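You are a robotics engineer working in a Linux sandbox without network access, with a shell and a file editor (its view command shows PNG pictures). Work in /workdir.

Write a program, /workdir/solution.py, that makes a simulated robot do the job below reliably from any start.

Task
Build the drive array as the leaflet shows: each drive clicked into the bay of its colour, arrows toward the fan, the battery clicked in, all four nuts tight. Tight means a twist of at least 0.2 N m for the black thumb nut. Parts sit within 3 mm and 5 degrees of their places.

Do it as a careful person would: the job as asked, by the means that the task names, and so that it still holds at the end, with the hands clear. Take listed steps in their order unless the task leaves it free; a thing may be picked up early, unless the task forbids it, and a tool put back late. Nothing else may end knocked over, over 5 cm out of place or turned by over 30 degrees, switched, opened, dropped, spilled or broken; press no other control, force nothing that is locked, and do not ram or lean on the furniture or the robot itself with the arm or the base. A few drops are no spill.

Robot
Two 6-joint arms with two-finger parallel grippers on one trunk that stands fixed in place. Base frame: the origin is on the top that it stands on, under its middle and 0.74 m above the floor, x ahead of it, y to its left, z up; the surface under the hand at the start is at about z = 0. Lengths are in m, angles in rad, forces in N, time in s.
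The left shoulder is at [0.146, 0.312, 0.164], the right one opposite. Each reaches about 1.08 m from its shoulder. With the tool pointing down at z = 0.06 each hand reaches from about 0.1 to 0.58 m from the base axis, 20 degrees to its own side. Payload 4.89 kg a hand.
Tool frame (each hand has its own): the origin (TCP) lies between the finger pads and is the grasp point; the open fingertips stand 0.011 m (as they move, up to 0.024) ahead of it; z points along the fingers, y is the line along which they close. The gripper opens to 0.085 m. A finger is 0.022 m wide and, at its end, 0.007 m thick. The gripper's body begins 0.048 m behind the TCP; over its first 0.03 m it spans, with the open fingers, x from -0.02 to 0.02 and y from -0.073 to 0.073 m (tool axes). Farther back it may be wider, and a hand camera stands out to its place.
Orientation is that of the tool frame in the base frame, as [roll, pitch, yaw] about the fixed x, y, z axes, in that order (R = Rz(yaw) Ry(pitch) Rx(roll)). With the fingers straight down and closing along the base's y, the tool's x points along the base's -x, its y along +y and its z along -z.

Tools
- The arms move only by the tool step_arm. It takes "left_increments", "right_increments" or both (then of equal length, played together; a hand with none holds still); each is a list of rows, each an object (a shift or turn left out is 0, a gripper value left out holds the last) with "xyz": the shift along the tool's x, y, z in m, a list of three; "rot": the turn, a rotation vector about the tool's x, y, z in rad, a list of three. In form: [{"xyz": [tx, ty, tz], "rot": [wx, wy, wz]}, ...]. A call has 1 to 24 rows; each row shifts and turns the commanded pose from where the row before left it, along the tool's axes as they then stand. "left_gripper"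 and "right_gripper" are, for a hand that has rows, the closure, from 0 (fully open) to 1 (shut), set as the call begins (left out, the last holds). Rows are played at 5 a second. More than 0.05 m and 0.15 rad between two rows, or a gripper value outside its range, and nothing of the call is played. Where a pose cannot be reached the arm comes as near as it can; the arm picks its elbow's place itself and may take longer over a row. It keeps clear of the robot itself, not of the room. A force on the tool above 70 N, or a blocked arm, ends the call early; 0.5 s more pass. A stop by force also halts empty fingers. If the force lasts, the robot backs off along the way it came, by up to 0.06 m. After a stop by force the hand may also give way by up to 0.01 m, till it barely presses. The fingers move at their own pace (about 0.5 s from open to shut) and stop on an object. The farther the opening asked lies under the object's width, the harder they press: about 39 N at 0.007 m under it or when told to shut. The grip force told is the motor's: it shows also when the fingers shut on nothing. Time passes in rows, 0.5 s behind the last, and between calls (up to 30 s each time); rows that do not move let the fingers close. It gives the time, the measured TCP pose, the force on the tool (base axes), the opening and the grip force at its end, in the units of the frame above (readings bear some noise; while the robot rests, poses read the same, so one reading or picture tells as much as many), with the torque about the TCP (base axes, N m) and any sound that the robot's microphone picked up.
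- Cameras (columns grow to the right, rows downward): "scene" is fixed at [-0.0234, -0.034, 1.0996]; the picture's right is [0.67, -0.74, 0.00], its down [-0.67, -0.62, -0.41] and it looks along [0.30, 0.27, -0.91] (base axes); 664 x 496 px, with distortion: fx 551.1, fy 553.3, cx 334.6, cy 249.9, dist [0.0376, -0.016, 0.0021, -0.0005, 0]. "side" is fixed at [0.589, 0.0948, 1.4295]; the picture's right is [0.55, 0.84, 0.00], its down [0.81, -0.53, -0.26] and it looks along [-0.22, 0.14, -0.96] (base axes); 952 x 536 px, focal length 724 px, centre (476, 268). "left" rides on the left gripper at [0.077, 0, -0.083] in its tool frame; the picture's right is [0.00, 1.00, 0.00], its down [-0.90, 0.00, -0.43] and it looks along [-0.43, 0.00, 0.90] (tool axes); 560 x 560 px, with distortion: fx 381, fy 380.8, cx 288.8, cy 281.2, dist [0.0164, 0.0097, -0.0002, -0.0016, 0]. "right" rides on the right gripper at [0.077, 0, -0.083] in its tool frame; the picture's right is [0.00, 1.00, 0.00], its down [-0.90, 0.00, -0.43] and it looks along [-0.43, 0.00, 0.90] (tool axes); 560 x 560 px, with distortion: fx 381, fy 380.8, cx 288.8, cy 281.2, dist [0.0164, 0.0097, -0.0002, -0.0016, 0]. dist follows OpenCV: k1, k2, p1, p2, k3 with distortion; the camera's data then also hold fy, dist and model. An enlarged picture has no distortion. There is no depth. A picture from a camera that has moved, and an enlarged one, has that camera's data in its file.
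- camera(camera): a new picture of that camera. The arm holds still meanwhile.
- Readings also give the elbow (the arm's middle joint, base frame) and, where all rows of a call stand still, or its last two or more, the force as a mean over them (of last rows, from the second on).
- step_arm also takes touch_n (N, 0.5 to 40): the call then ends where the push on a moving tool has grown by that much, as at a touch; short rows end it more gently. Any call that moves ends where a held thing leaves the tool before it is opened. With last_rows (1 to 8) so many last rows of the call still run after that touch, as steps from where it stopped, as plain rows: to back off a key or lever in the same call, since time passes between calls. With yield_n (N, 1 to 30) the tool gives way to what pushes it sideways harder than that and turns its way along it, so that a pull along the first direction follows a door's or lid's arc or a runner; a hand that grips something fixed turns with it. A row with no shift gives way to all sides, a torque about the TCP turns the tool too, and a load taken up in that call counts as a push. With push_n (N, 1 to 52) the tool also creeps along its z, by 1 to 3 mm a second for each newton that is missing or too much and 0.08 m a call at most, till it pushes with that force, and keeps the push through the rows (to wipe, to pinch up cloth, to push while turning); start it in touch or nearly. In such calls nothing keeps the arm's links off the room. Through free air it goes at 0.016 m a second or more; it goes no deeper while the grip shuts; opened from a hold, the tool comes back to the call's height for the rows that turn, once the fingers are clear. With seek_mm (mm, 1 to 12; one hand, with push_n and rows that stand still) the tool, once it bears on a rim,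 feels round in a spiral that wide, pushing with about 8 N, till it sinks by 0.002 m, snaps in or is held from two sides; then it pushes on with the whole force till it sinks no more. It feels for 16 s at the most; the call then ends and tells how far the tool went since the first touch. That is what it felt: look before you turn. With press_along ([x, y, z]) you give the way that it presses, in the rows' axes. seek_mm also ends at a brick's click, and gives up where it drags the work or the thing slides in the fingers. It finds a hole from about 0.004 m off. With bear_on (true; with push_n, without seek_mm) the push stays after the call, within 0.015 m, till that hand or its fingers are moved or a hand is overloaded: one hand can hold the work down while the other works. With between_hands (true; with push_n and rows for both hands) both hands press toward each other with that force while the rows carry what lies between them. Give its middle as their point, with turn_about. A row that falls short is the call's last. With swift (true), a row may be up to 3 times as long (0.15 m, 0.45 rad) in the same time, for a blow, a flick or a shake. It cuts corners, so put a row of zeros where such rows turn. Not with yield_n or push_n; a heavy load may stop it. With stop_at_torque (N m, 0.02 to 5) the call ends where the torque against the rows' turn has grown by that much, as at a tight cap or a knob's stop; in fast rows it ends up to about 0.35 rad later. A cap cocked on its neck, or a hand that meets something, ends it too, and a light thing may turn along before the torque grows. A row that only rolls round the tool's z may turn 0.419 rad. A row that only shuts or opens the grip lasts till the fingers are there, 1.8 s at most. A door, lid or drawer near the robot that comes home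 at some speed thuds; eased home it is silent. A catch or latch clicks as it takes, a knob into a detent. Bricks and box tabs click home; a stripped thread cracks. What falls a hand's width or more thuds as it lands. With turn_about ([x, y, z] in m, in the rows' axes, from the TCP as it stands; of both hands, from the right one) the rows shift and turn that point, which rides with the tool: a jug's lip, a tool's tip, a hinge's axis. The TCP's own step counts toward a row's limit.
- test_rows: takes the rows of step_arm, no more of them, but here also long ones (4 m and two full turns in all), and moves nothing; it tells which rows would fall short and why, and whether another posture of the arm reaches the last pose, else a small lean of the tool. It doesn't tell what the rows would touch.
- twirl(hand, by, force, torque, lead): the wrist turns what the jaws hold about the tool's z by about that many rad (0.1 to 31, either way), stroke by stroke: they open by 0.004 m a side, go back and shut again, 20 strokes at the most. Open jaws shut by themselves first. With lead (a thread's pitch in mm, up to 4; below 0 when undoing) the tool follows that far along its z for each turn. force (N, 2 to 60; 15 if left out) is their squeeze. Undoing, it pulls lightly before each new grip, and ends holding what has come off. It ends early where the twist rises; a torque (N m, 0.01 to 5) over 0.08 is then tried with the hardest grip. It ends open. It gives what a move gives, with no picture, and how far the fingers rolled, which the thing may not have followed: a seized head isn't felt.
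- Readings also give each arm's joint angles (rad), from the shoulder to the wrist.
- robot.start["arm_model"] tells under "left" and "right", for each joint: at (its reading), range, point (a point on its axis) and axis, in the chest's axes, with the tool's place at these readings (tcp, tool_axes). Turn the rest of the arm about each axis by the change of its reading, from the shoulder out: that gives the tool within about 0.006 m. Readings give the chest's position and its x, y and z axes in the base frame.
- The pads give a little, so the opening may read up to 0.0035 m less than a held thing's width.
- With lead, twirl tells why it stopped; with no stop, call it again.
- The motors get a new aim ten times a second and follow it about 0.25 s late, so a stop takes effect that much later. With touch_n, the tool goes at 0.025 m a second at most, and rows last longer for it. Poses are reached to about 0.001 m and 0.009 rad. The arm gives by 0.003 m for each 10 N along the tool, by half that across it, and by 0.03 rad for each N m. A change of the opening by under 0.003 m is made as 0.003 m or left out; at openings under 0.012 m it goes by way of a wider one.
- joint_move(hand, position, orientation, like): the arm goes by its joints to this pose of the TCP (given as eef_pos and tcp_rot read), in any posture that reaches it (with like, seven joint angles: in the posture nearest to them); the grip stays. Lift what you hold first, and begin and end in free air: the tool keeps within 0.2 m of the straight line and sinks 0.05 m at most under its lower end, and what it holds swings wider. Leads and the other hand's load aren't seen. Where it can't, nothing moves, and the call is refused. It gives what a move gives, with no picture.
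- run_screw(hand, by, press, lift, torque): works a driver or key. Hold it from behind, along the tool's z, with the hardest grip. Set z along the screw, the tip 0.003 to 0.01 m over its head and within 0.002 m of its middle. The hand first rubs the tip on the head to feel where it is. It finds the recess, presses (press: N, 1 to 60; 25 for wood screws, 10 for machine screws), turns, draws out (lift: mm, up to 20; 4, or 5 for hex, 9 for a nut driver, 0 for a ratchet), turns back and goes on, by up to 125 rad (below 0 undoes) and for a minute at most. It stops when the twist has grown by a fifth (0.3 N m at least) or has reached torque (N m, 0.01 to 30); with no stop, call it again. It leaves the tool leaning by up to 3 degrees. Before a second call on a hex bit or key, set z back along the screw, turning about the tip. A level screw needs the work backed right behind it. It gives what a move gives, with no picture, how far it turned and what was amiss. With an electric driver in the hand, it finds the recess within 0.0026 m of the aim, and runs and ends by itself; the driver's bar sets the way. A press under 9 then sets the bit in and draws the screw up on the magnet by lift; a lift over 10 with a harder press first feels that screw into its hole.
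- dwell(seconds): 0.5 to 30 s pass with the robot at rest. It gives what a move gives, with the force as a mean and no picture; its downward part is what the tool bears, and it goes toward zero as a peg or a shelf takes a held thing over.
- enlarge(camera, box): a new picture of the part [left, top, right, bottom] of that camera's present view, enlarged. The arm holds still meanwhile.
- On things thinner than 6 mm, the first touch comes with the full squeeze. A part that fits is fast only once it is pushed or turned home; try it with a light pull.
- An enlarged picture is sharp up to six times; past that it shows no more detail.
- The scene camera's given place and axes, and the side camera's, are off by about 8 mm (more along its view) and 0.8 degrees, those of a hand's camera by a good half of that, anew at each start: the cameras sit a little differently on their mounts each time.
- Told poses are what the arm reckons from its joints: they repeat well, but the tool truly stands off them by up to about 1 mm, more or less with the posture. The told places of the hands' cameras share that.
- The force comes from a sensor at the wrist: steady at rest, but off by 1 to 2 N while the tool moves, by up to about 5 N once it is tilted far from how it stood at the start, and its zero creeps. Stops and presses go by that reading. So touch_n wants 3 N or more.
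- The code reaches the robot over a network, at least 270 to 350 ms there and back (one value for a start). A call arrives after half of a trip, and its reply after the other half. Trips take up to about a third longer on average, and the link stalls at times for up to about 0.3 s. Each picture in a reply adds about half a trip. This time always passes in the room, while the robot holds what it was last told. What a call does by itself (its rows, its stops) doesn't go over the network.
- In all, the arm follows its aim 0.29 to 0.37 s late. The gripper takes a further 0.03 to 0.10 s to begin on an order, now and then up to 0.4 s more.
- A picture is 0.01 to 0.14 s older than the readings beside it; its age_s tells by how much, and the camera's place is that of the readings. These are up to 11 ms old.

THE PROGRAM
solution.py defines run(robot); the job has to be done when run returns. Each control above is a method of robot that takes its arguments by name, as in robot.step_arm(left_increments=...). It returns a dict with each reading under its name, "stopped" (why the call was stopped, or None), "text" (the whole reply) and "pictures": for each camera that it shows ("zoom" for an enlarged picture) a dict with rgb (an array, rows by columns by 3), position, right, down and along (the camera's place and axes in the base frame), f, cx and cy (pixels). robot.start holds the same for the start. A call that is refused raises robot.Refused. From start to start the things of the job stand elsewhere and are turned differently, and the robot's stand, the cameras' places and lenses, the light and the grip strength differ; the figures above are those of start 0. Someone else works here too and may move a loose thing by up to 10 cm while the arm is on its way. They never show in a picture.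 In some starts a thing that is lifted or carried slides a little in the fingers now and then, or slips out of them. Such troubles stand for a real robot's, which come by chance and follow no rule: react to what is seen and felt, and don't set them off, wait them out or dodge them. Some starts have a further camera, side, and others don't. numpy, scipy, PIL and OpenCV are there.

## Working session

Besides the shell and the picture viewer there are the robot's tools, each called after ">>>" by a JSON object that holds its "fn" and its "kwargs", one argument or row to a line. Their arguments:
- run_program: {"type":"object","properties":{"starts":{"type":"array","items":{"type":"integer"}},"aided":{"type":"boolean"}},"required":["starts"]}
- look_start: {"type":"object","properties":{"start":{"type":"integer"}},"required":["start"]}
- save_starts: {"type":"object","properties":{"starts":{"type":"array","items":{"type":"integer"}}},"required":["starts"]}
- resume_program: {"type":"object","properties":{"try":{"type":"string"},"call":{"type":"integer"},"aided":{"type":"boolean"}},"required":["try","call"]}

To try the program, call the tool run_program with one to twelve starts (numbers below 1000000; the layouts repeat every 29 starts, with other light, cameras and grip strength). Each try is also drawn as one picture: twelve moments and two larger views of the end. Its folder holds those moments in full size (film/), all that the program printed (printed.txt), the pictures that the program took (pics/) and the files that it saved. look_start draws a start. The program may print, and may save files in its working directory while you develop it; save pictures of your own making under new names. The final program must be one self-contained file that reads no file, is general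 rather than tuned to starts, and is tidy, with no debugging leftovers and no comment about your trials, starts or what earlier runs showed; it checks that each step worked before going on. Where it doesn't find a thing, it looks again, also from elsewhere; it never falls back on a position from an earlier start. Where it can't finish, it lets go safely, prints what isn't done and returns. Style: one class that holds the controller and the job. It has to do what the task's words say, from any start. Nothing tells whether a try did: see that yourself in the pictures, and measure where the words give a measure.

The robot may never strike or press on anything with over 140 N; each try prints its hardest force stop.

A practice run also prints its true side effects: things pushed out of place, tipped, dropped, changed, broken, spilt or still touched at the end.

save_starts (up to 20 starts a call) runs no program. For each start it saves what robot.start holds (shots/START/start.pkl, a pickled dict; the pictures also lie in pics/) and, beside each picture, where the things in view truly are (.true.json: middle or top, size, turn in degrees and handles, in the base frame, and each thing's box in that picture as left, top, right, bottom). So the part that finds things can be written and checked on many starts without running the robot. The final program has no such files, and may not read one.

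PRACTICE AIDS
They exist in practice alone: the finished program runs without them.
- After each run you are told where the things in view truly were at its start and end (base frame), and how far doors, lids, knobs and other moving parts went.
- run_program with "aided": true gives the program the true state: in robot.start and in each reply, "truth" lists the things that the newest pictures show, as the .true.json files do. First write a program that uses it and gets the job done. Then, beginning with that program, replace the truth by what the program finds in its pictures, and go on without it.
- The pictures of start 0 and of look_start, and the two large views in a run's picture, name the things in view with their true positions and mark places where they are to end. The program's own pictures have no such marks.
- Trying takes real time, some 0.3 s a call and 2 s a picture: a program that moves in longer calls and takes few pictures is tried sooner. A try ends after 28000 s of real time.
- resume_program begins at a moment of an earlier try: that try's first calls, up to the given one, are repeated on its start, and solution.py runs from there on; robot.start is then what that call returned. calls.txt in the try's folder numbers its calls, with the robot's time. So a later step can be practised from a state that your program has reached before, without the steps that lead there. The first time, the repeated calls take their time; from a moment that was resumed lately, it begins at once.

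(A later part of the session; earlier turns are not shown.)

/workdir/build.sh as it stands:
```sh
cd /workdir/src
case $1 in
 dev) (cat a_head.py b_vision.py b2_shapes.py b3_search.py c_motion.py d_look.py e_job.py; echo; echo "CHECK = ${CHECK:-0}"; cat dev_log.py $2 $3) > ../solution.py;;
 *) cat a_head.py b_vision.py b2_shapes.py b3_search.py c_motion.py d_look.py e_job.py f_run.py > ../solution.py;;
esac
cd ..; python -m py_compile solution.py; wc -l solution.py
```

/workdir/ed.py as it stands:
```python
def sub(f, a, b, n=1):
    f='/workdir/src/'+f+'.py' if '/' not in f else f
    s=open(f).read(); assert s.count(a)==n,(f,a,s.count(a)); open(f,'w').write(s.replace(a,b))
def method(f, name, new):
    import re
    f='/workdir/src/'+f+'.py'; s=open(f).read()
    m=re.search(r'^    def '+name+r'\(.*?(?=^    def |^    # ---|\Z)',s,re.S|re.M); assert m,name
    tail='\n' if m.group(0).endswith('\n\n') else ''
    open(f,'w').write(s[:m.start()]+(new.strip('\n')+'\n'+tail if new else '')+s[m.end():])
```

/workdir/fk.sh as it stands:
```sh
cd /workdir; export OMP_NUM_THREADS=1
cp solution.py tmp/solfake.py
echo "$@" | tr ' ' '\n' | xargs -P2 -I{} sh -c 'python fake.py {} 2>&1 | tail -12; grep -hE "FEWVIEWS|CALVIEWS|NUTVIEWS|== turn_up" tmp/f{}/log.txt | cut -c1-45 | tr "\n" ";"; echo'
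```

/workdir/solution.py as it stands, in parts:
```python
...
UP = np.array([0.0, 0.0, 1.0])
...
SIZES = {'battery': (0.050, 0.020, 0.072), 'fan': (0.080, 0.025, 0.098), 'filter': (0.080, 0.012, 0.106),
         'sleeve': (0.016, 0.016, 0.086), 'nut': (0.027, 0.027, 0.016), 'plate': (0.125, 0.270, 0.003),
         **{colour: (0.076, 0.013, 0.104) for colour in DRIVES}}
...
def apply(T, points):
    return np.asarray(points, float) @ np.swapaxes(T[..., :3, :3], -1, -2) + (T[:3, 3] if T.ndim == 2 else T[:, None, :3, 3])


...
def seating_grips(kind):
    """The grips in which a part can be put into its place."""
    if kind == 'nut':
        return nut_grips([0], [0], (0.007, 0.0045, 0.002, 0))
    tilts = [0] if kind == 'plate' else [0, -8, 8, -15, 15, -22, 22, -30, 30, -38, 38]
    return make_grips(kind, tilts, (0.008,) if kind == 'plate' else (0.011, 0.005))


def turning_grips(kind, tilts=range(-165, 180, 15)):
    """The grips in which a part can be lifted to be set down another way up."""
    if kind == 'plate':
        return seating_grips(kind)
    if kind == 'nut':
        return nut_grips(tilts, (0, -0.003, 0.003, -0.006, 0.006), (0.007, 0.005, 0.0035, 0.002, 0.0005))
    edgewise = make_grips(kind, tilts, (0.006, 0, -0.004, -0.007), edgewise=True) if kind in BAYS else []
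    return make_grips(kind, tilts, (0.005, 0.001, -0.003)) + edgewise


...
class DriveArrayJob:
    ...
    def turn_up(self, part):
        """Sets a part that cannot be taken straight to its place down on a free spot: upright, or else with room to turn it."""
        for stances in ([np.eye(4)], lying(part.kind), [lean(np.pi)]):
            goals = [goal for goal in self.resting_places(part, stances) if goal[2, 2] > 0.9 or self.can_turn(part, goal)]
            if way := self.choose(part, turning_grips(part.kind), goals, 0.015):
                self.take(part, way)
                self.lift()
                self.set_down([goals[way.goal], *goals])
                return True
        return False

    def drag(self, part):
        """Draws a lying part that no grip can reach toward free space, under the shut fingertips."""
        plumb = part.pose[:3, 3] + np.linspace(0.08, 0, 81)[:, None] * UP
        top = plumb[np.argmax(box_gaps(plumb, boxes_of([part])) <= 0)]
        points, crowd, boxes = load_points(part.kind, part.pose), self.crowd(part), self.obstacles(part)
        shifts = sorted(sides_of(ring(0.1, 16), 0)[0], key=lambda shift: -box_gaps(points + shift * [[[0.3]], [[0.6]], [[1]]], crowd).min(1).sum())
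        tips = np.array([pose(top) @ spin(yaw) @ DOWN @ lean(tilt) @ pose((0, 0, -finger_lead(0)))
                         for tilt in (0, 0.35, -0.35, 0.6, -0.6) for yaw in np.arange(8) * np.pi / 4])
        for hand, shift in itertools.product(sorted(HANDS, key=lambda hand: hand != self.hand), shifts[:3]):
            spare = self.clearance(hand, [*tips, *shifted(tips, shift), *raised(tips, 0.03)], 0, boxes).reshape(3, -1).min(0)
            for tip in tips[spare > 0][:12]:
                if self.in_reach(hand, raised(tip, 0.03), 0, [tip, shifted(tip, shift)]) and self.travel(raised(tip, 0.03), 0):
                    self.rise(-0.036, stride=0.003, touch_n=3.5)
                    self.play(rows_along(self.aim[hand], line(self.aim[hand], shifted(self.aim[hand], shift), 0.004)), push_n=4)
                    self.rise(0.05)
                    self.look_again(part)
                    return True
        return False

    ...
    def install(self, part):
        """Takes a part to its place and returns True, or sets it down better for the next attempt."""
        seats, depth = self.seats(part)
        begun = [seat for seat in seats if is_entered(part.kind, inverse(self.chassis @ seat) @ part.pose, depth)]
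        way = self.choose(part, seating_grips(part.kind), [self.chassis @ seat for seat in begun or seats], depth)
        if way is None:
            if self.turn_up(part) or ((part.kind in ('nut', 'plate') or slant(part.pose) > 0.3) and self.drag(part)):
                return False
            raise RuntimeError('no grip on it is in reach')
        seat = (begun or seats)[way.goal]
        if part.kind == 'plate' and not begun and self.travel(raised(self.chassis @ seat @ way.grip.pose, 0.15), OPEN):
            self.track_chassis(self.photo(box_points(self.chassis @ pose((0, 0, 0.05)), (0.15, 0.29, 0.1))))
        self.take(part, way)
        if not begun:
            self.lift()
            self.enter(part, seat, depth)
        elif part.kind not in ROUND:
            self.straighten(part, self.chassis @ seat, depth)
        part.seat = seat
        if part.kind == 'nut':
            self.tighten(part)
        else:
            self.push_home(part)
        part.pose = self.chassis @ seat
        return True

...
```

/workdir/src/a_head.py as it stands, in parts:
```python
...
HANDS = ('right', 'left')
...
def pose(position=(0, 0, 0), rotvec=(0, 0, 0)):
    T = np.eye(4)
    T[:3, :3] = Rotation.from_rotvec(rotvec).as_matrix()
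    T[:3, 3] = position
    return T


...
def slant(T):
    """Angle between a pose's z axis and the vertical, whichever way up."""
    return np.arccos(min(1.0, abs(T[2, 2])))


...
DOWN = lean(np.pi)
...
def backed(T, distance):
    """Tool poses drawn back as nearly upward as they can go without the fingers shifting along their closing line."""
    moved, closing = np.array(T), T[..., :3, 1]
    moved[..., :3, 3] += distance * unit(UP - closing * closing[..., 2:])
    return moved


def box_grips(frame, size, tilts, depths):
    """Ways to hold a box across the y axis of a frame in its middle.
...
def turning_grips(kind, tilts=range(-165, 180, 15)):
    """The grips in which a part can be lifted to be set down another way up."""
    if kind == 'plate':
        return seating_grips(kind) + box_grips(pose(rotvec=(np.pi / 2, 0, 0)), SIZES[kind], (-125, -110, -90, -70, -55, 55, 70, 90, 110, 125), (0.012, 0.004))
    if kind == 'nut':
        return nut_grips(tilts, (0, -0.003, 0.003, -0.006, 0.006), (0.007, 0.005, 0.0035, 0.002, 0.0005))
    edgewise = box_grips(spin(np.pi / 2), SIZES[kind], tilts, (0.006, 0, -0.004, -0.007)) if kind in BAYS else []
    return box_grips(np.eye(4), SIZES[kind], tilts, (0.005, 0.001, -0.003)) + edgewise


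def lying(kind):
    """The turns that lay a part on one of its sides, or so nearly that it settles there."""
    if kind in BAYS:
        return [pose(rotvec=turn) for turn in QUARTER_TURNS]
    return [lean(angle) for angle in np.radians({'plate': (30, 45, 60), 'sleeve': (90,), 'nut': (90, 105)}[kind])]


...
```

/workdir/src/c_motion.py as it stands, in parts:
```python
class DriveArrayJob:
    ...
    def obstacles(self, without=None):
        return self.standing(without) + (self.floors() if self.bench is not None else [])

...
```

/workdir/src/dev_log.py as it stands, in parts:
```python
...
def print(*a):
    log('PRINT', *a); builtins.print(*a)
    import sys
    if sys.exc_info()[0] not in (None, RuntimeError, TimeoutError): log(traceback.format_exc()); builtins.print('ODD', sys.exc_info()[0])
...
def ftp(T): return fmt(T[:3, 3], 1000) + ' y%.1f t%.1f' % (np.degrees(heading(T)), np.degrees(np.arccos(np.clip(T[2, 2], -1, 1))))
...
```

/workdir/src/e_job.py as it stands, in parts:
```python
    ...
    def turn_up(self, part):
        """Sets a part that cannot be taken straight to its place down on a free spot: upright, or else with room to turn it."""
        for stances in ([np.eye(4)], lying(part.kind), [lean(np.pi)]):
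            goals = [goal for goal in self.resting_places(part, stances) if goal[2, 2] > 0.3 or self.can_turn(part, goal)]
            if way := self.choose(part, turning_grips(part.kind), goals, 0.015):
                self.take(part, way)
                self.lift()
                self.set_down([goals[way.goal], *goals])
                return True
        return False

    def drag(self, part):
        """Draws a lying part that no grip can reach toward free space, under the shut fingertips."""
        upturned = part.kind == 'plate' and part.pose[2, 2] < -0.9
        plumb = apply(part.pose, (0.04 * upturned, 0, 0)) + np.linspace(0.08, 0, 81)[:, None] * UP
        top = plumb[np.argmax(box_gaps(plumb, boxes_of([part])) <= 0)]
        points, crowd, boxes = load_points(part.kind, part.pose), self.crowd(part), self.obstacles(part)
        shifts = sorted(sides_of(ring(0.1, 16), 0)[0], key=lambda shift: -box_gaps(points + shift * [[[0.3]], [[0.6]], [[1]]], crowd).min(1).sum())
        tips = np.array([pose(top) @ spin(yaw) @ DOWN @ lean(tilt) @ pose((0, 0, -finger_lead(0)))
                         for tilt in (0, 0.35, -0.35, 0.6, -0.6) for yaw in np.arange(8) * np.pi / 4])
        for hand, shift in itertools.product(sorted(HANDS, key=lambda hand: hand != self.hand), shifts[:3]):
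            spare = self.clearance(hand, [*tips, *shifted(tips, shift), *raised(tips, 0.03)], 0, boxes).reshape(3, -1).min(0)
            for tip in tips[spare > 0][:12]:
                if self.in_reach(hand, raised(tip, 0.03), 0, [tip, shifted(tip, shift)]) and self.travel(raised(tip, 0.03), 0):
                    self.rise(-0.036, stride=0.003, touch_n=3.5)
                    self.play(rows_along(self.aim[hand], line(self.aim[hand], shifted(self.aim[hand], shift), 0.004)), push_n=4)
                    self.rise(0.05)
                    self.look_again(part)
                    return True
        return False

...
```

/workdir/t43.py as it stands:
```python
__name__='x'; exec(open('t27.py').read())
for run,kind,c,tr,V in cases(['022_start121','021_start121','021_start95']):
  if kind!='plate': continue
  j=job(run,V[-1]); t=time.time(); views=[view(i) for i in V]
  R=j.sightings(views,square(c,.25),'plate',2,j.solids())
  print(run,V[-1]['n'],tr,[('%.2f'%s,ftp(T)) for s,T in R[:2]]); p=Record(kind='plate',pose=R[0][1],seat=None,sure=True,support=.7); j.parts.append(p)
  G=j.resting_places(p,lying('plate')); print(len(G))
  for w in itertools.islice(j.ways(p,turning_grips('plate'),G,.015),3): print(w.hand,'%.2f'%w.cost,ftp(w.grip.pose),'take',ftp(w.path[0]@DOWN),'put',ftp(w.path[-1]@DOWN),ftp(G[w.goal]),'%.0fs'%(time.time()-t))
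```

```bash
cd /workdir; cat >> t43.py <<'E'
  bx=j.obstacles(p)
  for g in turning_grips('plate')[4:]:
    if (p.pose@g.pose)[2,2]<-.4 and g.cost==.4:
      for h in HANDS[:1]: print('   ',h,ftp(p.pose@g.pose@DOWN),why(j,h,p.pose@g.pose,g.gap,bx),why(j,h,backed(p.pose@g.pose,.19),g.gap,bx),['%.0f'%np.degrees(slant(T))+why(j,h,T@g.pose,g.gap,bx)[0] for T in G[:6] if (T@g.pose)[2,2]<-.4]) 
E
OMP_NUM_THREADS=1 timeout 500 python t43.py
```

```text
022_start121 473 [('silver top plate', [0.449, 0.272, 0.029], -90.0, 139)] [('0.64', '[460.4 272.1  42.7] y-0.1 t138.8')]
24
    right [409.8 260.5  86.9] y117.7 t57.3 ['lb29/-21:-25'] ['gb0/-21:53'] ['30gb3/-7:-29', '30lim4:0.52', '45lim5:-3.01', '45lb35/-31:18', '60lim5:3.05', '60gb20/-31:54']
    right [408.  265.2  88.6] y105.3 t51.7 ['lb26/-21:-31'] ['gb31/-16:64'] ['30lim4:2.64', '30lb34/-31:-59', '45gb20/-15:-28', '45lb31/-31:-12', '60gb20/-15:8', '60gb20/-31:55']
    right [407.1 272.2  89.4] y90.0 t48.8 ['gb3/-18:-10'] ['ws9/-37:41'] ['30gb3/-18:-47', '30lim1:nan', '45gb20/-18:-30', '45lim1:nan', '60gb20/-18:11', '60lb23/-32:42']
    right [408.  279.1  88.6] y74.7 t51.7 ['gb3/-15:-8'] ['lb11/-36:12'] ['30lb25/-5:-50', '30lim1:nan', '45gb20/-16:-27', '45lim1:nan', '60gb20/-16:8', '60lim1:nan']
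    right [409.9 283.8  86.9] y62.2 t57.3 ['gb2/-22:-37'] ['lb10/-36:5'] ['30gb3/-17:-45', '30lim1:nan', '45gb20/-16:-21', '45lim1:nan', '60gb20/-16:5', '60lim1:nan']
    right [409.9 283.8  86.9] y-117.8 t57.3 ['gb2/-22:-37'] ['lb10/-36:5'] ['30gb3/-17:-45', '30lim1:nan', '45gb38/-16:-21', '45lim1:nan', '60gb38/-16:5', '60lim1:nan']
    right [408.  279.1  88.6] y-105.3 t51.7 ['gb1/-22:-18'] ['lim5:-3.06'] ['30lb25/-5:-50', '30lim1:nan', '45gb38/-16:-27', '45lim1:nan', '60gb38/-16:8', '60lim1:nan']
    right [407.1 272.2  89.4] y-90.0 t48.8 ['gb0/-22:-28'] ['ws9/-37:41'] ['30gb3/-18:-47', '30lim1:nan', '45gb38/-18:-30', '45lim1:nan', '60gb38/-18:11', '60lb23/-32:42']
    right [408.  265.2  88.6] y-74.7 t51.7 ['lb26/-21:-31'] ['gb11/-16:64'] ['30lim4:2.64', '30lb34/-31:-59', '45gb38/-15:-28', '45lb31/-31:-12', '60gb38/-15:8', '60gb38/-31:55']
    right [409.8 260.5  86.9] y-62.3 t57.3 ['lb29/-21:-25'] ['gb11/-18:63'] ['30gb3/-7:-29', '30lim4:0.52', '45gb3/-22:-27', '45lb35/-31:18', '60gb38/-7:4', '60gb38/-31:54']
021_start121 415 [('silver top plate', [0.46, 0.245, 0.029], -90.0, 139)] [('0.66', '[471.6 244.8  43. ] y179.7 t138.8')]
24
    right [421.  233.3  87.2] y117.6 t57.3 ['lb35/-20:-17'] ['gb0/-21:54'] []
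    right [419.2 238.   88.8] y105.1 t51.7 ['lb27/-21:-26'] ['gb31/-16:64'] []
    right [418.3 245.   89.6] y89.8 t48.8 ['lb22/-20:-3'] ['ws9/-37:65'] []
    right [419.2 252.   88.8] y74.5 t51.8 ['gb2/-18:-2'] ['lb11/-36:27'] []
    right [421.1 256.7  87.2] y62.0 t57.4 ['lb35/-22:-26'] ['lb11/-36:11'] []
    right [421.1 256.7  87.2] y-118.0 t57.4 ['lim5:-3.03'] ['lb11/-36:11'] []
    right [419.2 252.   88.8] y-105.5 t51.8 ['gb2/-18:-2'] ['lim5:-3.09'] []
    right [418.3 245.   89.6] y-90.2 t48.8 ['lb22/-20:-3'] ['ws9/-37:65'] []
    right [419.2 238.   88.8] y-74.9 t51.7 ['lb27/-21:-26'] ['gb11/-16:64'] []
    right [421.  233.3  87.2] y-62.4 t57.3 ['lb35/-20:-17'] ['gb11/-16:62'] []
021_start95 442 [('silver top plate', [0.4, 0.096, 0.029], -91.0, 139)] [('0.71', '[412.   95.3  42.8] y-0.6 t138.7'), ('0.48', '[509.3 299.9  67.3] y-1.3 t125.8')]
24
    right [361.4  84.1  87.1] y117.2 t57.3 ['lb35/-19:-15'] ['gb0/-20:52'] ['30lim4:2.60', '30gb20/-30:-7', '45lim5:-3.05', '45gb20/-30:22', '60gb20/-17:5', '60gb20/-30:55']
    right [359.6  88.9  88.8] y104.7 t51.7 ['lb27/-20:-21'] ['lb27/-35:52'] ['30lim4:2.65', '30lb22/-31:-31', '45gb0/-21:-32', '45lb34/-30:11', '60gb20/-17:9', '60gb20/-30:54']
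    right [358.8  95.8  89.6] y89.4 t48.7 ['gb3/-15:-8'] ['lb27/-35:39'] ['30lb24/-20:-52', '30lb31/-30:-89', '45gb20/-15:-26', '45lb32/-30:-19', '60gb20/-15:11', '60gb20/-30:55']
    right [359.8 102.8  88.8] y74.1 t51.7 ['gb3/-17:-6'] ['gb29/-15:64'] ['30gb3/-16:-41', '30lb31/-30:-93', '45gb20/-16:-30', '45lb23/-31:-15', '60gb20/-16:9', '60lb23/-31:49']
    right [361.7 107.5  87.1] y61.7 t57.3 ['lb35/-21:-27'] ['ws9/-36:35'] ['30gb3/-8:-50', '30lim2:0.19', '45gb20/-8:-19', '45lb23/-31:-11', '60gb20/-16:7', '60lb23/-31:46']
    right [361.7 107.5  87.1] y-118.3 t57.3 ['lim5:-3.03'] ['ws9/-36:35'] ['30gb3/-8:-50', '30lim2:0.19', '45gb1/-19:-23', '45lb23/-31:-11', '60gb38/-16:7', '60lb23/-31:46']
    right [359.8 102.8  88.8] y-105.9 t51.7 ['gb0/-5:-9'] ['lim5:-3.03'] ['30gb3/-16:-41', '30lb31/-30:-93', '45gb0/-19:-31', '45lb23/-31:-15', '60gb38/-16:9', '60lb23/-31:49']
    right [358.8  95.8  89.6] y-90.6 t48.7 ['gb3/-15:-8'] ['lb27/-35:39'] ['30lb24/-20:-52', '30lb31/-30:-89', '45gb38/-15:-26', '45lb32/-30:-19', '60gb38/-15:11', '60gb38/-30:55']
    right [359.6  88.9  88.8] y-75.3 t51.7 ['lb27/-20:-21'] ['lb27/-35:52'] ['30lim4:2.65', '30lb22/-31:-31', '45gb38/-17:-20', '45lb34/-30:11', '60gb38/-17:9', '60gb38/-30:54']
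    right [361.4  84.1  87.1] y-62.8 t57.3 ['lb35/-19:-15'] ['gb11/-15:62'] ['30lim4:2.60', '30gb0/-30:-25', '45gb38/-17:-23', '45gb38/-30:22', '60gb38/-17:5', '60gb38/-30:55']
```

```bash
cd /workdir; python - <<'E'
from ed import *
sub('a_head',"""        return seating_grips(kind) + box_grips(pose(rotvec=(np.pi / 2, 0, 0)), SIZES[kind], (-125, -110, -90, -70, -55, 55, 70, 90, 110, 125), (0.012, 0.004))
""","""        return seating_grips(kind)
""")
sub('a_head',"'plate': (30, 45, 60)","'plate': ()")
sub('e_job','if goal[2, 2] > 0.3 or self.can_turn','if goal[2, 2] > 0.9 or self.can_turn')
sub('e_job','''        upturned = part.kind == 'plate' and part.pose[2, 2] < -0.9
        plumb = apply(part.pose, (0.04 * upturned, 0, 0)) + np.linspace(0.08, 0, 81)[:, None] * UP
''','''        plumb = part.pose[:3, 3] + np.linspace(0.08, 0, 81)[:, None] * UP
''')
sub('e_job','''            if self.turn_up(part) or ((part.kind in ('nut', 'plate') or slant(part.pose) > 0.3) and self.drag(part)):
''','''            firm = {'nut': True, 'plate': part.pose[2, 2] > 0}.get(part.kind, slant(part.pose) > 0.3)
            if self.turn_up(part) or (firm and self.drag(part)):
''')
E
bash build.sh dev; timeout 560 bash fk.sh 4 24;  bash build.sh; python -m pyflakes solution.py; cp solution.py tmp/clean023.py; bash build.sh dev
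```

```text
1789 solution.py
24 The drive array is built.
24 clock 829 calls 239 pics 88 cpu 50
CALVIEWS 7;CALVIEWS 7;NUTVIEWS 3;NUTVIEWS 3;NUTVIEWS 3;NUTVIEWS 3;
4 The drive array is built.
4 clock 936 calls 270 pics 101 cpu 78
CALVIEWS 7;CALVIEWS 7;===== turn_up fan [392.0 -304.0 31.0] y-107.0;NUTVIEWS 3;NUTVIEWS 3;NUTVIEWS 3;===== turn_up nut [113.0 -40.0 8.0] y0.0 t0.0;NUTVIEWS 3;NUTVIEWS 3;
1710 solution.py
1789 solution.py
python3.13: No module named pyflakes
```

>>> {"fn": "run_program", "kwargs": {
  "starts": [145,146,147,148,149,150,151,153,160,169,171,172]
}}

```text
start 145: the program ran to its end; ended at 1763 s after 588 calls; force stops 0; side effects: none; picture: runs/024_start145/film.png
truly, at the start (base frame, m): black fan cassette middle [0.425, 0.045, 0.058], turned -90.0 degrees; white dust filter middle [0.425, -0.015, 0.062], turned -90.0 degrees; silver top plate middle [0.428, 0.24, 0.029], turned -90.0 degrees; silver sleeve middle [0.245, 0.05, 0.052], turned -90.0 degrees; silver sleeve middle [0.245, -0.005, 0.052], turned -90.0 degrees; silver sleeve middle [0.31, 0.05, 0.052], turned -90.0 degrees; silver sleeve middle [0.31, -0.005, 0.052], turned -90.0 degrees; red drive middle [0.29, 0.5, 0.061], turned -90.0 degrees; yellow drive middle [0.29, 0.42, 0.061], turned -90.0 degrees; green drive middle [0.29, 0.54, 0.061], turned -90.0 degrees; blue drive middle [0.29, 0.46, 0.061], turned -90.0 degrees; orange battery middle [0.388, 0.476, 0.045], turned -105.0 degrees; black thumb nut middle [0.074, 0.229, 0.008], turned 36.0 degrees; black thumb nut middle [0.359, -0.11, 0.01], turned -76.0 degrees; black thumb nut middle [0.137, -0.002, 0.008], turned 38.0 degrees; black thumb nut middle [0.458, -0.124, 0.015],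 turned -165.0 degrees
truly, at the end (base frame, m): black fan cassette middle [0.276, 0.176, 0.068], turned -90.0 degrees; white dust filter middle [0.276, 0.141, 0.072], turned -90.0 degrees; silver top plate middle [0.276, 0.241, 0.151], turned -90.0 degrees; silver sleeve middle [0.226, 0.362, 0.088], turned -23.0 degrees; silver sleeve middle [0.327, 0.362, 0.088], turned -21.0 degrees; silver sleeve middle [0.226, 0.119, 0.088], turned -115.0 degrees; silver sleeve middle [0.326, 0.119, 0.088], turned -87.0 degrees; red drive middle [0.277, 0.314, 0.071], turned -90.0 degrees; yellow drive middle [0.276, 0.281, 0.071], turned -90.0 degrees; green drive middle [0.276, 0.248, 0.071], turned -90.0 degrees; blue drive middle [0.276, 0.215, 0.071], turned -90.0 degrees; orange battery middle [0.277, 0.35, 0.055], turned -90.0 degrees; black thumb nut middle [0.326, 0.118, 0.143], turned -39.0 degrees; black thumb nut middle [0.327, 0.362, 0.143], turned -58.0 degrees; black thumb nut middle [0.226, 0.118, 0.143], turned 44.0 degrees; black thumb nut middle [0.227, 0.362, 0.143], turned 24.0 degrees
The drive array is built.

start 146: the program ran to its end; ended at 1642 s after 546 calls; force stops 0; side effects: none; picture: runs/024_start146/film.png
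truly, at the start (base frame, m): black fan cassette middle [0.375, -0.105, 0.058], turned -90.0 degrees; white dust filter middle [0.375, -0.165, 0.062], turned -90.0 degrees; silver top plate middle [0.378, 0.09, 0.029], turned -90.0 degrees; silver sleeve middle [0.195, -0.1, 0.052], turned -90.0 degrees; silver sleeve middle [0.195, -0.155, 0.052], turned -90.0 degrees; silver sleeve middle [0.26, -0.1, 0.052], turned -90.0 degrees; silver sleeve middle [0.26, -0.155, 0.052], turned -90.0 degrees; red drive middle [0.24, 0.35, 0.061], turned -90.0 degrees; yellow drive middle [0.24, 0.27, 0.061], turned -90.0 degrees; green drive middle [0.24, 0.39, 0.061], turned -90.0 degrees; blue drive middle [0.24, 0.31, 0.061], turned -90.0 degrees; orange battery middle [0.349, 0.346, 0.045], turned 162.0 degrees; black thumb nut middle [0.098, -0.119, 0.008], turned -149.0 degrees; black thumb nut middle [0.423, -0.229, 0.017], turned 137.0 degrees; black thumb nut middle [0.241, -0.228, 0.017], turned -116.0 degrees; black thumb nut middle [0.303, -0.238, 0.017], turned -73.0 degrees
truly, at the end (base frame, m): black fan cassette middle [0.227, 0.027, 0.068], turned -90.0 degrees; white dust filter middle [0.227, -0.008, 0.072], turned -90.0 degrees; silver top plate middle [0.227, 0.091, 0.151], turned -90.0 degrees; silver sleeve middle [0.277, 0.213, 0.088], turned -68.0 degrees; silver sleeve middle [0.177, 0.214, 0.088], turned -42.0 degrees; silver sleeve middle [0.176, -0.031, 0.088], turned -67.0 degrees; silver sleeve middle [0.276, -0.032, 0.088], turned -67.0 degrees; red drive middle [0.227, 0.165, 0.071], turned -90.0 degrees; yellow drive middle [0.227, 0.132, 0.071], turned -90.0 degrees; green drive middle [0.227, 0.099, 0.071], turned -90.0 degrees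; blue drive middle [0.227, 0.066, 0.071], turned -90.0 degrees; orange battery middle [0.227, 0.201, 0.055], turned 90.0 degrees; black thumb nut middle [0.277, 0.213, 0.143], turned 173.0 degrees; black thumb nut middle [0.177, 0.213, 0.143], turned 172.0 degrees; black thumb nut middle [0.276, -0.031, 0.143], turned -120.0 degrees; black thumb nut middle [0.176, -0.031, 0.143], turned -57.0 degrees
The drive array is built.

start 147: the program ran to its end; ended at 1656 s after 540 calls; force stops 0; side effects: none; picture: runs/024_start147/film.png
truly, at the start (base frame, m): black fan cassette middle [0.375, -0.105, 0.058], turned -90.0 degrees; white dust filter middle [0.375, -0.165, 0.062], turned -90.0 degrees; silver top plate middle [0.378, 0.09, 0.029], turned -90.0 degrees; silver sleeve middle [0.195, -0.1, 0.052], turned -90.0 degrees; silver sleeve middle [0.195, -0.155, 0.052], turned -90.0 degrees; silver sleeve middle [0.26, -0.1, 0.052], turned -90.0 degrees; silver sleeve middle [0.26, -0.155, 0.052], turned -90.0 degrees; red drive middle [0.24, 0.35, 0.061], turned -90.0 degrees; yellow drive middle [0.24, 0.27, 0.061], turned -90.0 degrees; green drive middle [0.24, 0.39, 0.061], turned -90.0 degrees; blue drive middle [0.24, 0.31, 0.061], turned -90.0 degrees; orange battery middle [0.323, 0.326, 0.045], turned 71.0 degrees; black thumb nut middle [0.298, -0.111, 0.017], turned -88.0 degrees; black thumb nut middle [0.025, -0.171, 0.008], turned 66.0 degrees; black thumb nut middle [0.253, -0.235, 0.017], turned 26.0 degrees; black thumb nut middle [0.382, -0.27, 0.01], turned 173.0 degrees
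truly, at the end (base frame, m): black fan cassette middle [0.228, 0.025, 0.068], turned -91.0 degrees; white dust filter middle [0.228, -0.009, 0.072], turned -91.0 degrees; silver top plate middle [0.229, 0.09, 0.151], turned -90.0 degrees; silver sleeve middle [0.279, 0.211, 0.088], turned -67.0 degrees; silver sleeve middle [0.179, 0.212, 0.088], turned -44.0 degrees; silver sleeve middle [0.277, -0.033, 0.088], turned -70.0 degrees; silver sleeve middle [0.177, -0.032, 0.088], turned -68.0 degrees; red drive middle [0.229, 0.164, 0.071], turned -91.0 degrees; yellow drive middle [0.229, 0.131, 0.071], turned -90.0 degrees; green drive middle [0.228, 0.098, 0.071], turned -91.0 degrees; blue drive middle [0.228, 0.065, 0.071], turned -90.0 degrees; orange battery middle [0.229, 0.2, 0.055], turned 89.0 degrees; black thumb nut middle [0.179, 0.212, 0.143], turned -54.0 degrees; black thumb nut middle [0.177, -0.032, 0.143], turned 55.0 degrees; black thumb nut middle [0.277, -0.033, 0.143], turned 33.0 degrees; black thumb nut middle [0.279, 0.211, 0.143], turned -179.0 degrees
The drive array is built.

start 148: the program ran to its end; ended at 1538 s after 511 calls; force stops 0; side effects: none; picture: runs/024_start148/film.png
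truly, at the start (base frame, m): black fan cassette middle [0.425, -0.105, 0.058], turned -90.0 degrees; white dust filter middle [0.425, -0.165, 0.062], turned -90.0 degrees; silver top plate middle [0.427, 0.073, 0.029], turned 91.0 degrees; silver sleeve middle [0.245, -0.1, 0.052], turned -90.0 degrees; silver sleeve middle [0.245, -0.155, 0.052], turned -90.0 degrees; silver sleeve middle [0.31, -0.1, 0.052], turned -90.0 degrees; silver sleeve middle [0.31, -0.155, 0.052], turned -90.0 degrees; red drive middle [0.29, 0.35, 0.061], turned -90.0 degrees; yellow drive middle [0.29, 0.27, 0.061], turned -90.0 degrees; green drive middle [0.29, 0.39, 0.061], turned -90.0 degrees; blue drive middle [0.29, 0.31, 0.061], turned -90.0 degrees; orange battery middle [0.407, 0.378, 0.045], turned 80.0 degrees; black thumb nut middle [0.38, -0.201, 0.017], turned -92.0 degrees; black thumb nut middle [0.317, -0.259, 0.01], turned 26.0 degrees; black thumb nut middle [0.149, -0.26, 0.008], turned 0.0 degrees; black thumb nut middle [0.16, -0.064, 0.008], turned 140.0 degrees
truly, at the end (base frame, m): black fan cassette middle [0.277, 0.027, 0.068], turned -90.0 degrees; white dust filter middle [0.277, -0.008, 0.072], turned -90.0 degrees; silver top plate middle [0.276, 0.091, 0.151], turned 90.0 degrees; silver sleeve middle [0.327, -0.031, 0.088], turned -85.0 degrees; silver sleeve middle [0.327, 0.213, 0.088], turned -44.0 degrees; silver sleeve middle [0.227, -0.031, 0.088], turned -92.0 degrees; silver sleeve middle [0.227, 0.214, 0.088], turned -51.0 degrees; red drive middle [0.276, 0.165, 0.071], turned -90.0 degrees; yellow drive middle [0.276, 0.132, 0.071], turned -90.0 degrees; green drive middle [0.276, 0.099, 0.071], turned -90.0 degrees; blue drive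 middle [0.276, 0.066, 0.071], turned -90.0 degrees; orange battery middle [0.276, 0.201, 0.055], turned 90.0 degrees; black thumb nut middle [0.226, -0.031, 0.143], turned -105.0 degrees; black thumb nut middle [0.326, -0.031, 0.143], turned 39.0 degrees; black thumb nut middle [0.326, 0.213, 0.143], turned 41.0 degrees; black thumb nut middle [0.226, 0.213, 0.143], turned 129.0 degrees
The drive array is built.

start 149: the program ran to its end; ended at 1760 s after 618 calls; force stops 0; side effects: none; picture: runs/024_start149/film.png
truly, at the start (base frame, m): black fan cassette middle [0.392, -0.303, 0.031], turned 163.0 degrees; white dust filter middle [0.375, -0.165, 0.062], turned -90.0 degrees; silver top plate middle [0.378, 0.09, 0.029], turned -90.0 degrees; silver sleeve middle [0.195, -0.1, 0.052], turned -90.0 degrees; silver sleeve middle [0.195, -0.155, 0.052], turned -90.0 degrees; silver sleeve middle [0.26, -0.1, 0.052], turned -90.0 degrees; silver sleeve middle [0.26, -0.155, 0.052], turned -90.0 degrees; red drive middle [0.24, 0.35, 0.061], turned -90.0 degrees; yellow drive middle [0.24, 0.27, 0.061], turned -90.0 degrees; green drive middle [0.24, 0.39, 0.061], turned -90.0 degrees; blue drive middle [0.24, 0.31, 0.061], turned -90.0 degrees; orange battery middle [0.334, 0.269, 0.045], turned -39.0 degrees; black thumb nut middle [0.019, -0.165, 0.008], turned 151.0 degrees; black thumb nut middle [0.296, -0.206, 0.017], turned -80.0 degrees; black thumb nut middle [0.107, -0.166, 0.008], turned -79.0 degrees; black thumb nut middle [0.113, -0.04, 0.008], turned 58.0 degrees
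truly, at the end (base frame, m): black fan cassette middle [0.226, 0.026, 0.068], turned -90.0 degrees; white dust filter middle [0.227, -0.008, 0.072], turned -90.0 degrees; silver top plate middle [0.228, 0.09, 0.151], turned -90.0 degrees; silver sleeve middle [0.176, -0.032, 0.088], turned -93.0 degrees; silver sleeve middle [0.178, 0.213, 0.088], turned -45.0 degrees; silver sleeve middle [0.277, -0.032, 0.088], turned -68.0 degrees; silver sleeve middle [0.278, 0.212, 0.088], turned -54.0 degrees; red drive middle [0.227, 0.164, 0.071], turned -90.0 degrees; yellow drive middle [0.227, 0.131, 0.071], turned -90.0 degrees; green drive middle [0.227, 0.098, 0.071], turned -90.0 degrees; blue drive middle [0.227, 0.065, 0.071], turned -90.0 degrees; orange battery middle [0.227, 0.2, 0.055], turned -90.0 degrees; black thumb nut middle [0.278, 0.212, 0.143], turned -159.0 degrees; black thumb nut middle [0.276, -0.032, 0.143], turned -96.0 degrees; black thumb nut middle [0.176, -0.031, 0.143], turned -103.0 degrees; black thumb nut middle [0.178, 0.213, 0.143], turned 55.0 degrees
nut: the fingers met something on their way down
The drive array is built.

start 150: the program ran to its end; ended at 1753 s after 933 calls; force stops 0; side effects: none; picture: runs/024_start150/film.png
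truly, at the start (base frame, m): black fan cassette middle [0.425, 0.045, 0.058], turned -90.0 degrees; white dust filter middle [0.425, -0.015, 0.062], turned -90.0 degrees; silver top plate middle [0.428, 0.24, 0.029], turned -90.0 degrees; silver sleeve middle [0.245, 0.05, 0.052], turned -90.0 degrees; silver sleeve middle [0.245, -0.005, 0.052], turned -90.0 degrees; silver sleeve middle [0.31, 0.05, 0.052], turned -90.0 degrees; silver sleeve middle [0.31, -0.005, 0.052], turned -90.0 degrees; red drive middle [0.29, 0.5, 0.061], turned -90.0 degrees; yellow drive middle [0.29, 0.42, 0.061], turned -90.0 degrees; green drive middle [0.29, 0.54, 0.061], turned -90.0 degrees; blue drive middle [0.29, 0.46, 0.061], turned -90.0 degrees; orange battery middle [0.462, 0.539, 0.045], turned 45.0 degrees; black thumb nut middle [0.119, 0.105, 0.008], turned 45.0 degrees; black thumb nut middle [0.252, -0.091, 0.017], turned 138.0 degrees; black thumb nut middle [0.337, -0.117, 0.01], turned -94.0 degrees; black thumb nut middle [0.15, -0.097, 0.008], turned -120.0 degrees
truly, at the end (base frame, m): black fan cassette middle [0.279, 0.176, 0.068], turned -90.0 degrees; white dust filter middle [0.279, 0.141, 0.072], turned -90.0 degrees; silver top plate middle [0.279, 0.24, 0.151], turned -90.0 degrees; silver sleeve middle [0.329, 0.118, 0.088], turned -89.0 degrees; silver sleeve middle [0.329, 0.362, 0.088], turned -20.0 degrees; silver sleeve middle [0.229, 0.362, 0.088], turned -22.0 degrees; silver sleeve middle [0.229, 0.118, 0.088], turned -82.0 degrees; red drive middle [0.279, 0.314, 0.071], turned -90.0 degrees; yellow drive middle [0.279, 0.281, 0.071], turned -90.0 degrees; green drive middle [0.279, 0.248, 0.071], turned -90.0 degrees; blue drive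 middle [0.279, 0.215, 0.071], turned -90.0 degrees; orange battery middle [0.279, 0.35, 0.055], turned 90.0 degrees; black thumb nut middle [0.119, 0.105, 0.008], turned 45.0 degrees; black thumb nut middle [0.253, -0.091, 0.017], turned 138.0 degrees; black thumb nut middle [0.337, -0.117, 0.01], turned -94.0 degrees; black thumb nut middle [0.15, -0.097, 0.008], turned -120.0 degrees
plate: it does not sit in its place
plate: it does not sit in its place
plate: it does not sit in its place
plate: it does not sit in its place
plate: it does not sit in its place
plate: it does not sit in its place
plate: it does not sit in its place
plate: it does not sit in its place
plate: it does not sit in its place
plate: it does not sit in its place
plate: it does not sit in its place
plate: it does not sit in its place
plate: it does not sit in its place
plate: it does not sit in its place
plate: it does not sit in its place
Stopped: too many attempts have failed. Not done: plate, nut, nut, nut, nut.

start 151: the program ran to its end; ended at 1619 s after 520 calls; force stops 0; side effects: none; picture: runs/024_start151/film.png
truly, at the start (base frame, m): black fan cassette middle [0.252, -0.219, 0.058], turned -6.0 degrees; white dust filter middle [0.375, -0.165, 0.062], turned -90.0 degrees; silver top plate middle [0.378, 0.09, 0.029], turned -90.0 degrees; silver sleeve middle [0.195, -0.1, 0.052], turned -90.0 degrees; silver sleeve middle [0.195, -0.155, 0.052], turned -90.0 degrees; silver sleeve middle [0.26, -0.1, 0.052], turned -90.0 degrees; silver sleeve middle [0.26, -0.155, 0.052], turned -90.0 degrees; red drive middle [0.24, 0.35, 0.061], turned -90.0 degrees; yellow drive middle [0.24, 0.27, 0.061], turned -90.0 degrees; green drive middle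 [0.24, 0.39, 0.061], turned -90.0 degrees; blue drive middle [0.24, 0.31, 0.061], turned -90.0 degrees; orange battery middle [0.386, 0.358, 0.045], turned -2.0 degrees; black thumb nut middle [0.147, -0.13, 0.012], turned 57.0 degrees; black thumb nut middle [0.087, -0.16, 0.008], turned -18.0 degrees; black thumb nut middle [0.069, -0.109, 0.008], turned -101.0 degrees; black thumb nut middle [0.397, -0.235, 0.017], turned -95.0 degrees
truly, at the end (base frame, m): black fan cassette middle [0.227, 0.026, 0.068], turned 90.0 degrees; white dust filter middle [0.227, -0.008, 0.072], turned -90.0 degrees; silver top plate middle [0.227, 0.09, 0.151], turned -90.0 degrees; silver sleeve middle [0.177, 0.212, 0.088], turned -68.0 degrees; silver sleeve middle [0.277, 0.212, 0.088], turned -67.0 degrees; silver sleeve middle [0.177, -0.032, 0.088], turned -68.0 degrees; silver sleeve middle [0.277, -0.032, 0.088], turned -69.0 degrees; red drive middle [0.227, 0.164, 0.071], turned -90.0 degrees; yellow drive middle [0.227, 0.131, 0.071], turned -90.0 degrees; green drive middle [0.227, 0.098, 0.071], turned -90.0 degrees; blue drive middle [0.227, 0.065, 0.071], turned -90.0 degrees; orange battery middle [0.227, 0.2, 0.055], turned -90.0 degrees; black thumb nut middle [0.177, 0.212, 0.143], turned 15.0 degrees; black thumb nut middle [0.277, -0.032, 0.143], turned -50.0 degrees; black thumb nut middle [0.277, 0.212, 0.143], turned -150.0 degrees; black thumb nut middle [0.177, -0.032, 0.143], turned -102.0 degrees
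The drive array is built.

start 153: the program ran to its end; ended at 1754 s after 618 calls; force stops 0; side effects: none; picture: runs/024_start153/film.png
truly, at the start (base frame, m): black fan cassette middle [0.375, -0.105, 0.058], turned -90.0 degrees; white dust filter middle [0.375, -0.165, 0.062], turned -90.0 degrees; silver top plate middle [0.378, 0.09, 0.029], turned -90.0 degrees; silver sleeve middle [0.195, -0.1, 0.052], turned -90.0 degrees; silver sleeve middle [0.195, -0.155, 0.052], turned -90.0 degrees; silver sleeve middle [0.26, -0.1, 0.052], turned -90.0 degrees; silver sleeve middle [0.26, -0.155, 0.052], turned -90.0 degrees; red drive middle [0.24, 0.35, 0.061], turned -90.0 degrees; yellow drive middle [0.24, 0.27, 0.061], turned -90.0 degrees; green drive middle [0.24, 0.39, 0.061], turned -90.0 degrees; blue drive middle [0.24, 0.31, 0.061], turned -90.0 degrees; orange battery middle [0.349, 0.355, 0.045], turned 47.0 degrees; black thumb nut middle [0.118, -0.068, 0.008], turned 6.0 degrees; black thumb nut middle [0.28, -0.264, 0.008], turned -140.0 degrees; black thumb nut middle [0.049, -0.196, 0.008], turned -47.0 degrees; black thumb nut middle [0.36, -0.232, 0.017], turned -49.0 degrees
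truly, at the end (base frame, m): black fan cassette middle [0.227, 0.026, 0.068], turned -90.0 degrees; white dust filter middle [0.227, -0.008, 0.072], turned -90.0 degrees; silver top plate middle [0.227, 0.091, 0.151], turned -90.0 degrees; silver sleeve middle [0.278, -0.032, 0.088], turned -90.0 degrees; silver sleeve middle [0.176, 0.212, 0.088], turned -65.0 degrees; silver sleeve middle [0.177, -0.031, 0.088], turned -68.0 degrees; silver sleeve middle [0.277, 0.213, 0.088], turned -50.0 degrees; red drive middle [0.227, 0.164, 0.071], turned -90.0 degrees; yellow drive middle [0.227, 0.131, 0.071], turned -90.0 degrees; green drive middle [0.227, 0.098, 0.071], turned -90.0 degrees; blue drive middle [0.227, 0.065, 0.071], turned -90.0 degrees; orange battery middle [0.227, 0.2, 0.055], turned 90.0 degrees; black thumb nut middle [0.277, -0.032, 0.143], turned -16.0 degrees; black thumb nut middle [0.177, 0.212, 0.143], turned -141.0 degrees; black thumb nut middle [0.277, 0.212, 0.143], turned -24.0 degrees; black thumb nut middle [0.177, -0.032, 0.143], turned -29.0 degrees
nut: the fingers met something on their way down
The drive array is built.

start 160: the program ran to its end; ended at 1865 s after 635 calls; force stops 0; side effects: none; picture: runs/024_start160/film.png
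truly, at the start (base frame, m): black fan cassette middle [0.375, -0.055, 0.058], turned -90.0 degrees; white dust filter middle [0.375, -0.115, 0.062], turned -90.0 degrees; silver top plate middle [0.378, 0.14, 0.029], turned -90.0 degrees; silver sleeve middle [0.195, -0.05, 0.052], turned -90.0 degrees; silver sleeve middle [0.195, -0.105, 0.052], turned -90.0 degrees; silver sleeve middle [0.26, -0.05, 0.052], turned -90.0 degrees; silver sleeve middle [0.26, -0.105, 0.052], turned -90.0 degrees; red drive middle [0.24, 0.4, 0.061], turned -90.0 degrees; yellow drive middle [0.24, 0.32, 0.061], turned -90.0 degrees; green drive middle [0.24, 0.44, 0.061], turned -90.0 degrees; blue drive middle [0.24, 0.36, 0.061], turned -90.0 degrees; orange battery middle [0.36, 0.332, 0.045], turned -93.0 degrees; black thumb nut middle [0.327, -0.175, 0.017], turned -167.0 degrees; black thumb nut middle [0.394, -0.182, 0.017], turned -34.0 degrees; black thumb nut middle [0.104, -0.094, 0.008], turned -98.0 degrees; black thumb nut middle [0.13, -0.092, 0.015], turned -73.0 degrees
truly, at the end (base frame, m): black fan cassette middle [0.229, 0.075, 0.068], turned -90.0 degrees; white dust filter middle [0.228, 0.041, 0.072], turned -90.0 degrees; silver top plate middle [0.229, 0.139, 0.151], turned -90.0 degrees; silver sleeve middle [0.278, 0.017, 0.088], turned -69.0 degrees; silver sleeve middle [0.178, 0.261, 0.088], turned -67.0 degrees; silver sleeve middle [0.178, 0.017, 0.088], turned -91.0 degrees; silver sleeve middle [0.278, 0.261, 0.088], turned -50.0 degrees; red drive middle [0.228, 0.214, 0.071], turned -90.0 degrees; yellow drive middle [0.228, 0.181, 0.071], turned -90.0 degrees; green drive middle [0.228, 0.148, 0.071], turned -90.0 degrees; blue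 drive middle [0.228, 0.115, 0.071], turned -90.0 degrees; orange battery middle [0.228, 0.25, 0.055], turned 90.0 degrees; black thumb nut middle [0.278, 0.018, 0.143], turned 170.0 degrees; black thumb nut middle [0.178, 0.017, 0.143], turned -34.0 degrees; black thumb nut middle [0.278, 0.262, 0.143], turned -142.0 degrees; black thumb nut middle [0.178, 0.261, 0.143], turned -163.0 degrees
sleeve: it slipped out of the fingers
The drive array is built.

start 169: the program ran to its end; ended at 1658 s after 559 calls; force stops 0; side effects: none; picture: runs/024_start169/film.png
truly, at the start (base frame, m): black fan cassette middle [0.375, -0.105, 0.058], turned -90.0 degrees; white dust filter middle [0.375, -0.165, 0.062], turned -90.0 degrees; silver top plate middle [0.378, 0.09, 0.029], turned -90.0 degrees; silver sleeve middle [0.195, -0.1, 0.052], turned -90.0 degrees; silver sleeve middle [0.195, -0.155, 0.052], turned -90.0 degrees; silver sleeve middle [0.26, -0.1, 0.052], turned -90.0 degrees; silver sleeve middle [0.26, -0.155, 0.052], turned -90.0 degrees; red drive middle [0.24, 0.35, 0.061], turned -90.0 degrees; yellow drive middle [0.24, 0.27, 0.061], turned -90.0 degrees; green drive middle [0.24, 0.39, 0.061], turned -90.0 degrees; blue drive middle [0.24, 0.31, 0.061], turned -90.0 degrees; orange battery middle [0.398, 0.313, 0.045], turned -164.0 degrees; black thumb nut middle [0.063, -0.059, 0.008], turned -74.0 degrees; black thumb nut middle [0.165, -0.249, 0.017], turned -117.0 degrees; black thumb nut middle [0.301, -0.15, 0.017], turned 47.0 degrees; black thumb nut middle [0.425, -0.263, 0.008], turned 67.0 degrees
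truly, at the end (base frame, m): black fan cassette middle [0.226, 0.026, 0.068], turned -90.0 degrees; white dust filter middle [0.226, -0.009, 0.072], turned -90.0 degrees; silver top plate middle [0.226, 0.091, 0.151], turned -90.0 degrees; silver sleeve middle [0.277, 0.212, 0.088], turned -66.0 degrees; silver sleeve middle [0.177, 0.212, 0.088], turned -43.0 degrees; silver sleeve middle [0.276, -0.032, 0.088], turned -68.0 degrees; silver sleeve middle [0.176, -0.032, 0.088], turned -66.0 degrees; red drive middle [0.226, 0.164, 0.071], turned -90.0 degrees; yellow drive middle [0.227, 0.131, 0.071], turned -90.0 degrees; green drive middle [0.227, 0.098, 0.071], turned -90.0 degrees; blue drive middle [0.227, 0.065, 0.071], turned -90.0 degrees; orange battery middle [0.226, 0.2, 0.055], turned 90.0 degrees; black thumb nut middle [0.177, -0.032, 0.143], turned -150.0 degrees; black thumb nut middle [0.277, -0.032, 0.143], turned -119.0 degrees; black thumb nut middle [0.176, 0.212, 0.143], turned 59.0 degrees; black thumb nut middle [0.276, 0.212, 0.143], turned 79.0 degrees
The drive array is built.

start 171: the program ran to its end; ended at 1666 s after 540 calls; force stops 0; side effects: none; picture: runs/024_start171/film.png
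truly, at the start (base frame, m): black fan cassette middle [0.472, -0.087, 0.058], turned -170.0 degrees; white dust filter middle [0.425, -0.015, 0.062], turned -90.0 degrees; silver top plate middle [0.428, 0.24, 0.029], turned -90.0 degrees; silver sleeve middle [0.245, 0.05, 0.052], turned -90.0 degrees; silver sleeve middle [0.245, -0.005, 0.052], turned -90.0 degrees; silver sleeve middle [0.31, 0.05, 0.052], turned -90.0 degrees; silver sleeve middle [0.31, -0.005, 0.052], turned -90.0 degrees; red drive middle [0.29, 0.5, 0.061], turned -90.0 degrees; yellow drive middle [0.29, 0.42, 0.061], turned -90.0 degrees; green drive middle [0.29, 0.54, 0.061], turned -90.0 degrees; blue drive middle [0.29, 0.46, 0.061], turned -90.0 degrees; orange battery middle [0.387, 0.493, 0.045], turned 157.0 degrees; black thumb nut middle [0.066, 0.106, 0.008], turned -24.0 degrees; black thumb nut middle [0.132, 0.043, 0.008], turned 148.0 degrees; black thumb nut middle [0.364, -0.091, 0.017], turned -139.0 degrees; black thumb nut middle [0.21, -0.099, 0.017], turned 75.0 degrees
truly, at the end (base frame, m): black fan cassette middle [0.277, 0.176, 0.068], turned -90.0 degrees; white dust filter middle [0.277, 0.14, 0.072], turned -90.0 degrees; silver top plate middle [0.276, 0.24, 0.151], turned -90.0 degrees; silver sleeve middle [0.326, 0.117, 0.088], turned -86.0 degrees; silver sleeve middle [0.327, 0.362, 0.088], turned -20.0 degrees; silver sleeve middle [0.226, 0.362, 0.088], turned -67.0 degrees; silver sleeve middle [0.227, 0.117, 0.088], turned -96.0 degrees; red drive middle [0.277, 0.314, 0.071], turned -90.0 degrees; yellow drive middle [0.277, 0.281, 0.071], turned -90.0 degrees; green drive middle [0.277, 0.248, 0.071], turned -90.0 degrees; blue drive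 middle [0.277, 0.215, 0.071], turned -90.0 degrees; orange battery middle [0.277, 0.35, 0.055], turned -90.0 degrees; black thumb nut middle [0.327, 0.362, 0.143], turned -63.0 degrees; black thumb nut middle [0.227, 0.361, 0.143], turned 121.0 degrees; black thumb nut middle [0.327, 0.118, 0.143], turned 59.0 degrees; black thumb nut middle [0.227, 0.117, 0.143], turned 54.0 degrees
The drive array is built.

start 172: the program ran to its end; ended at 1948 s after 668 calls; force stops 0; side effects: none; picture: runs/024_start172/film.png
truly, at the start (base frame, m): black fan cassette middle [0.375, -0.105, 0.058], turned -90.0 degrees; white dust filter middle [0.375, -0.165, 0.062], turned -90.0 degrees; silver top plate middle [0.378, 0.09, 0.029], turned -90.0 degrees; silver sleeve middle [0.195, -0.1, 0.052], turned -90.0 degrees; silver sleeve middle [0.195, -0.155, 0.052], turned -90.0 degrees; silver sleeve middle [0.26, -0.1, 0.052], turned -90.0 degrees; silver sleeve middle [0.26, -0.155, 0.052], turned -90.0 degrees; red drive middle [0.24, 0.35, 0.061], turned -90.0 degrees; yellow drive middle [0.24, 0.27, 0.061], turned -90.0 degrees; green drive middle [0.24, 0.39, 0.061], turned -90.0 degrees; blue drive middle [0.24, 0.31, 0.061], turned -90.0 degrees; orange battery middle [0.328, 0.313, 0.045], turned -43.0 degrees; black thumb nut middle [0.013, -0.258, 0.008], turned -18.0 degrees; black thumb nut middle [0.02, -0.119, 0.008], turned 57.0 degrees; black thumb nut middle [0.08, -0.076, 0.008], turned -14.0 degrees; black thumb nut middle [0.292, -0.261, 0.01], turned -51.0 degrees
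truly, at the end (base frame, m): black fan cassette middle [0.226, 0.025, 0.068], turned -90.0 degrees; white dust filter middle [0.227, -0.01, 0.072], turned -90.0 degrees; silver top plate middle [0.226, 0.09, 0.151], turned -90.0 degrees; silver sleeve middle [0.177, -0.032, 0.088], turned -84.0 degrees; silver sleeve middle [0.176, 0.211, 0.088], turned -41.0 degrees; silver sleeve middle [0.276, -0.032, 0.088], turned -69.0 degrees; silver sleeve middle [0.276, 0.211, 0.088], turned -52.0 degrees; red drive middle [0.226, 0.164, 0.071], turned -90.0 degrees; yellow drive middle [0.226, 0.131, 0.071], turned -90.0 degrees; green drive middle [0.226, 0.098, 0.071], turned -90.0 degrees; blue drive middle [0.226, 0.065, 0.071], turned -90.0 degrees; orange battery middle [0.226, 0.2, 0.055], turned -90.0 degrees; black thumb nut middle [0.176, -0.032, 0.143], turned -102.0 degrees; black thumb nut middle [0.276, -0.032, 0.143], turned -2.0 degrees; black thumb nut middle [0.176, 0.212, 0.143], turned -47.0 degrees; black thumb nut middle [0.276, 0.212, 0.143], turned -38.0 degrees
green: it is not to be seen in its place
The drive array is built.
```

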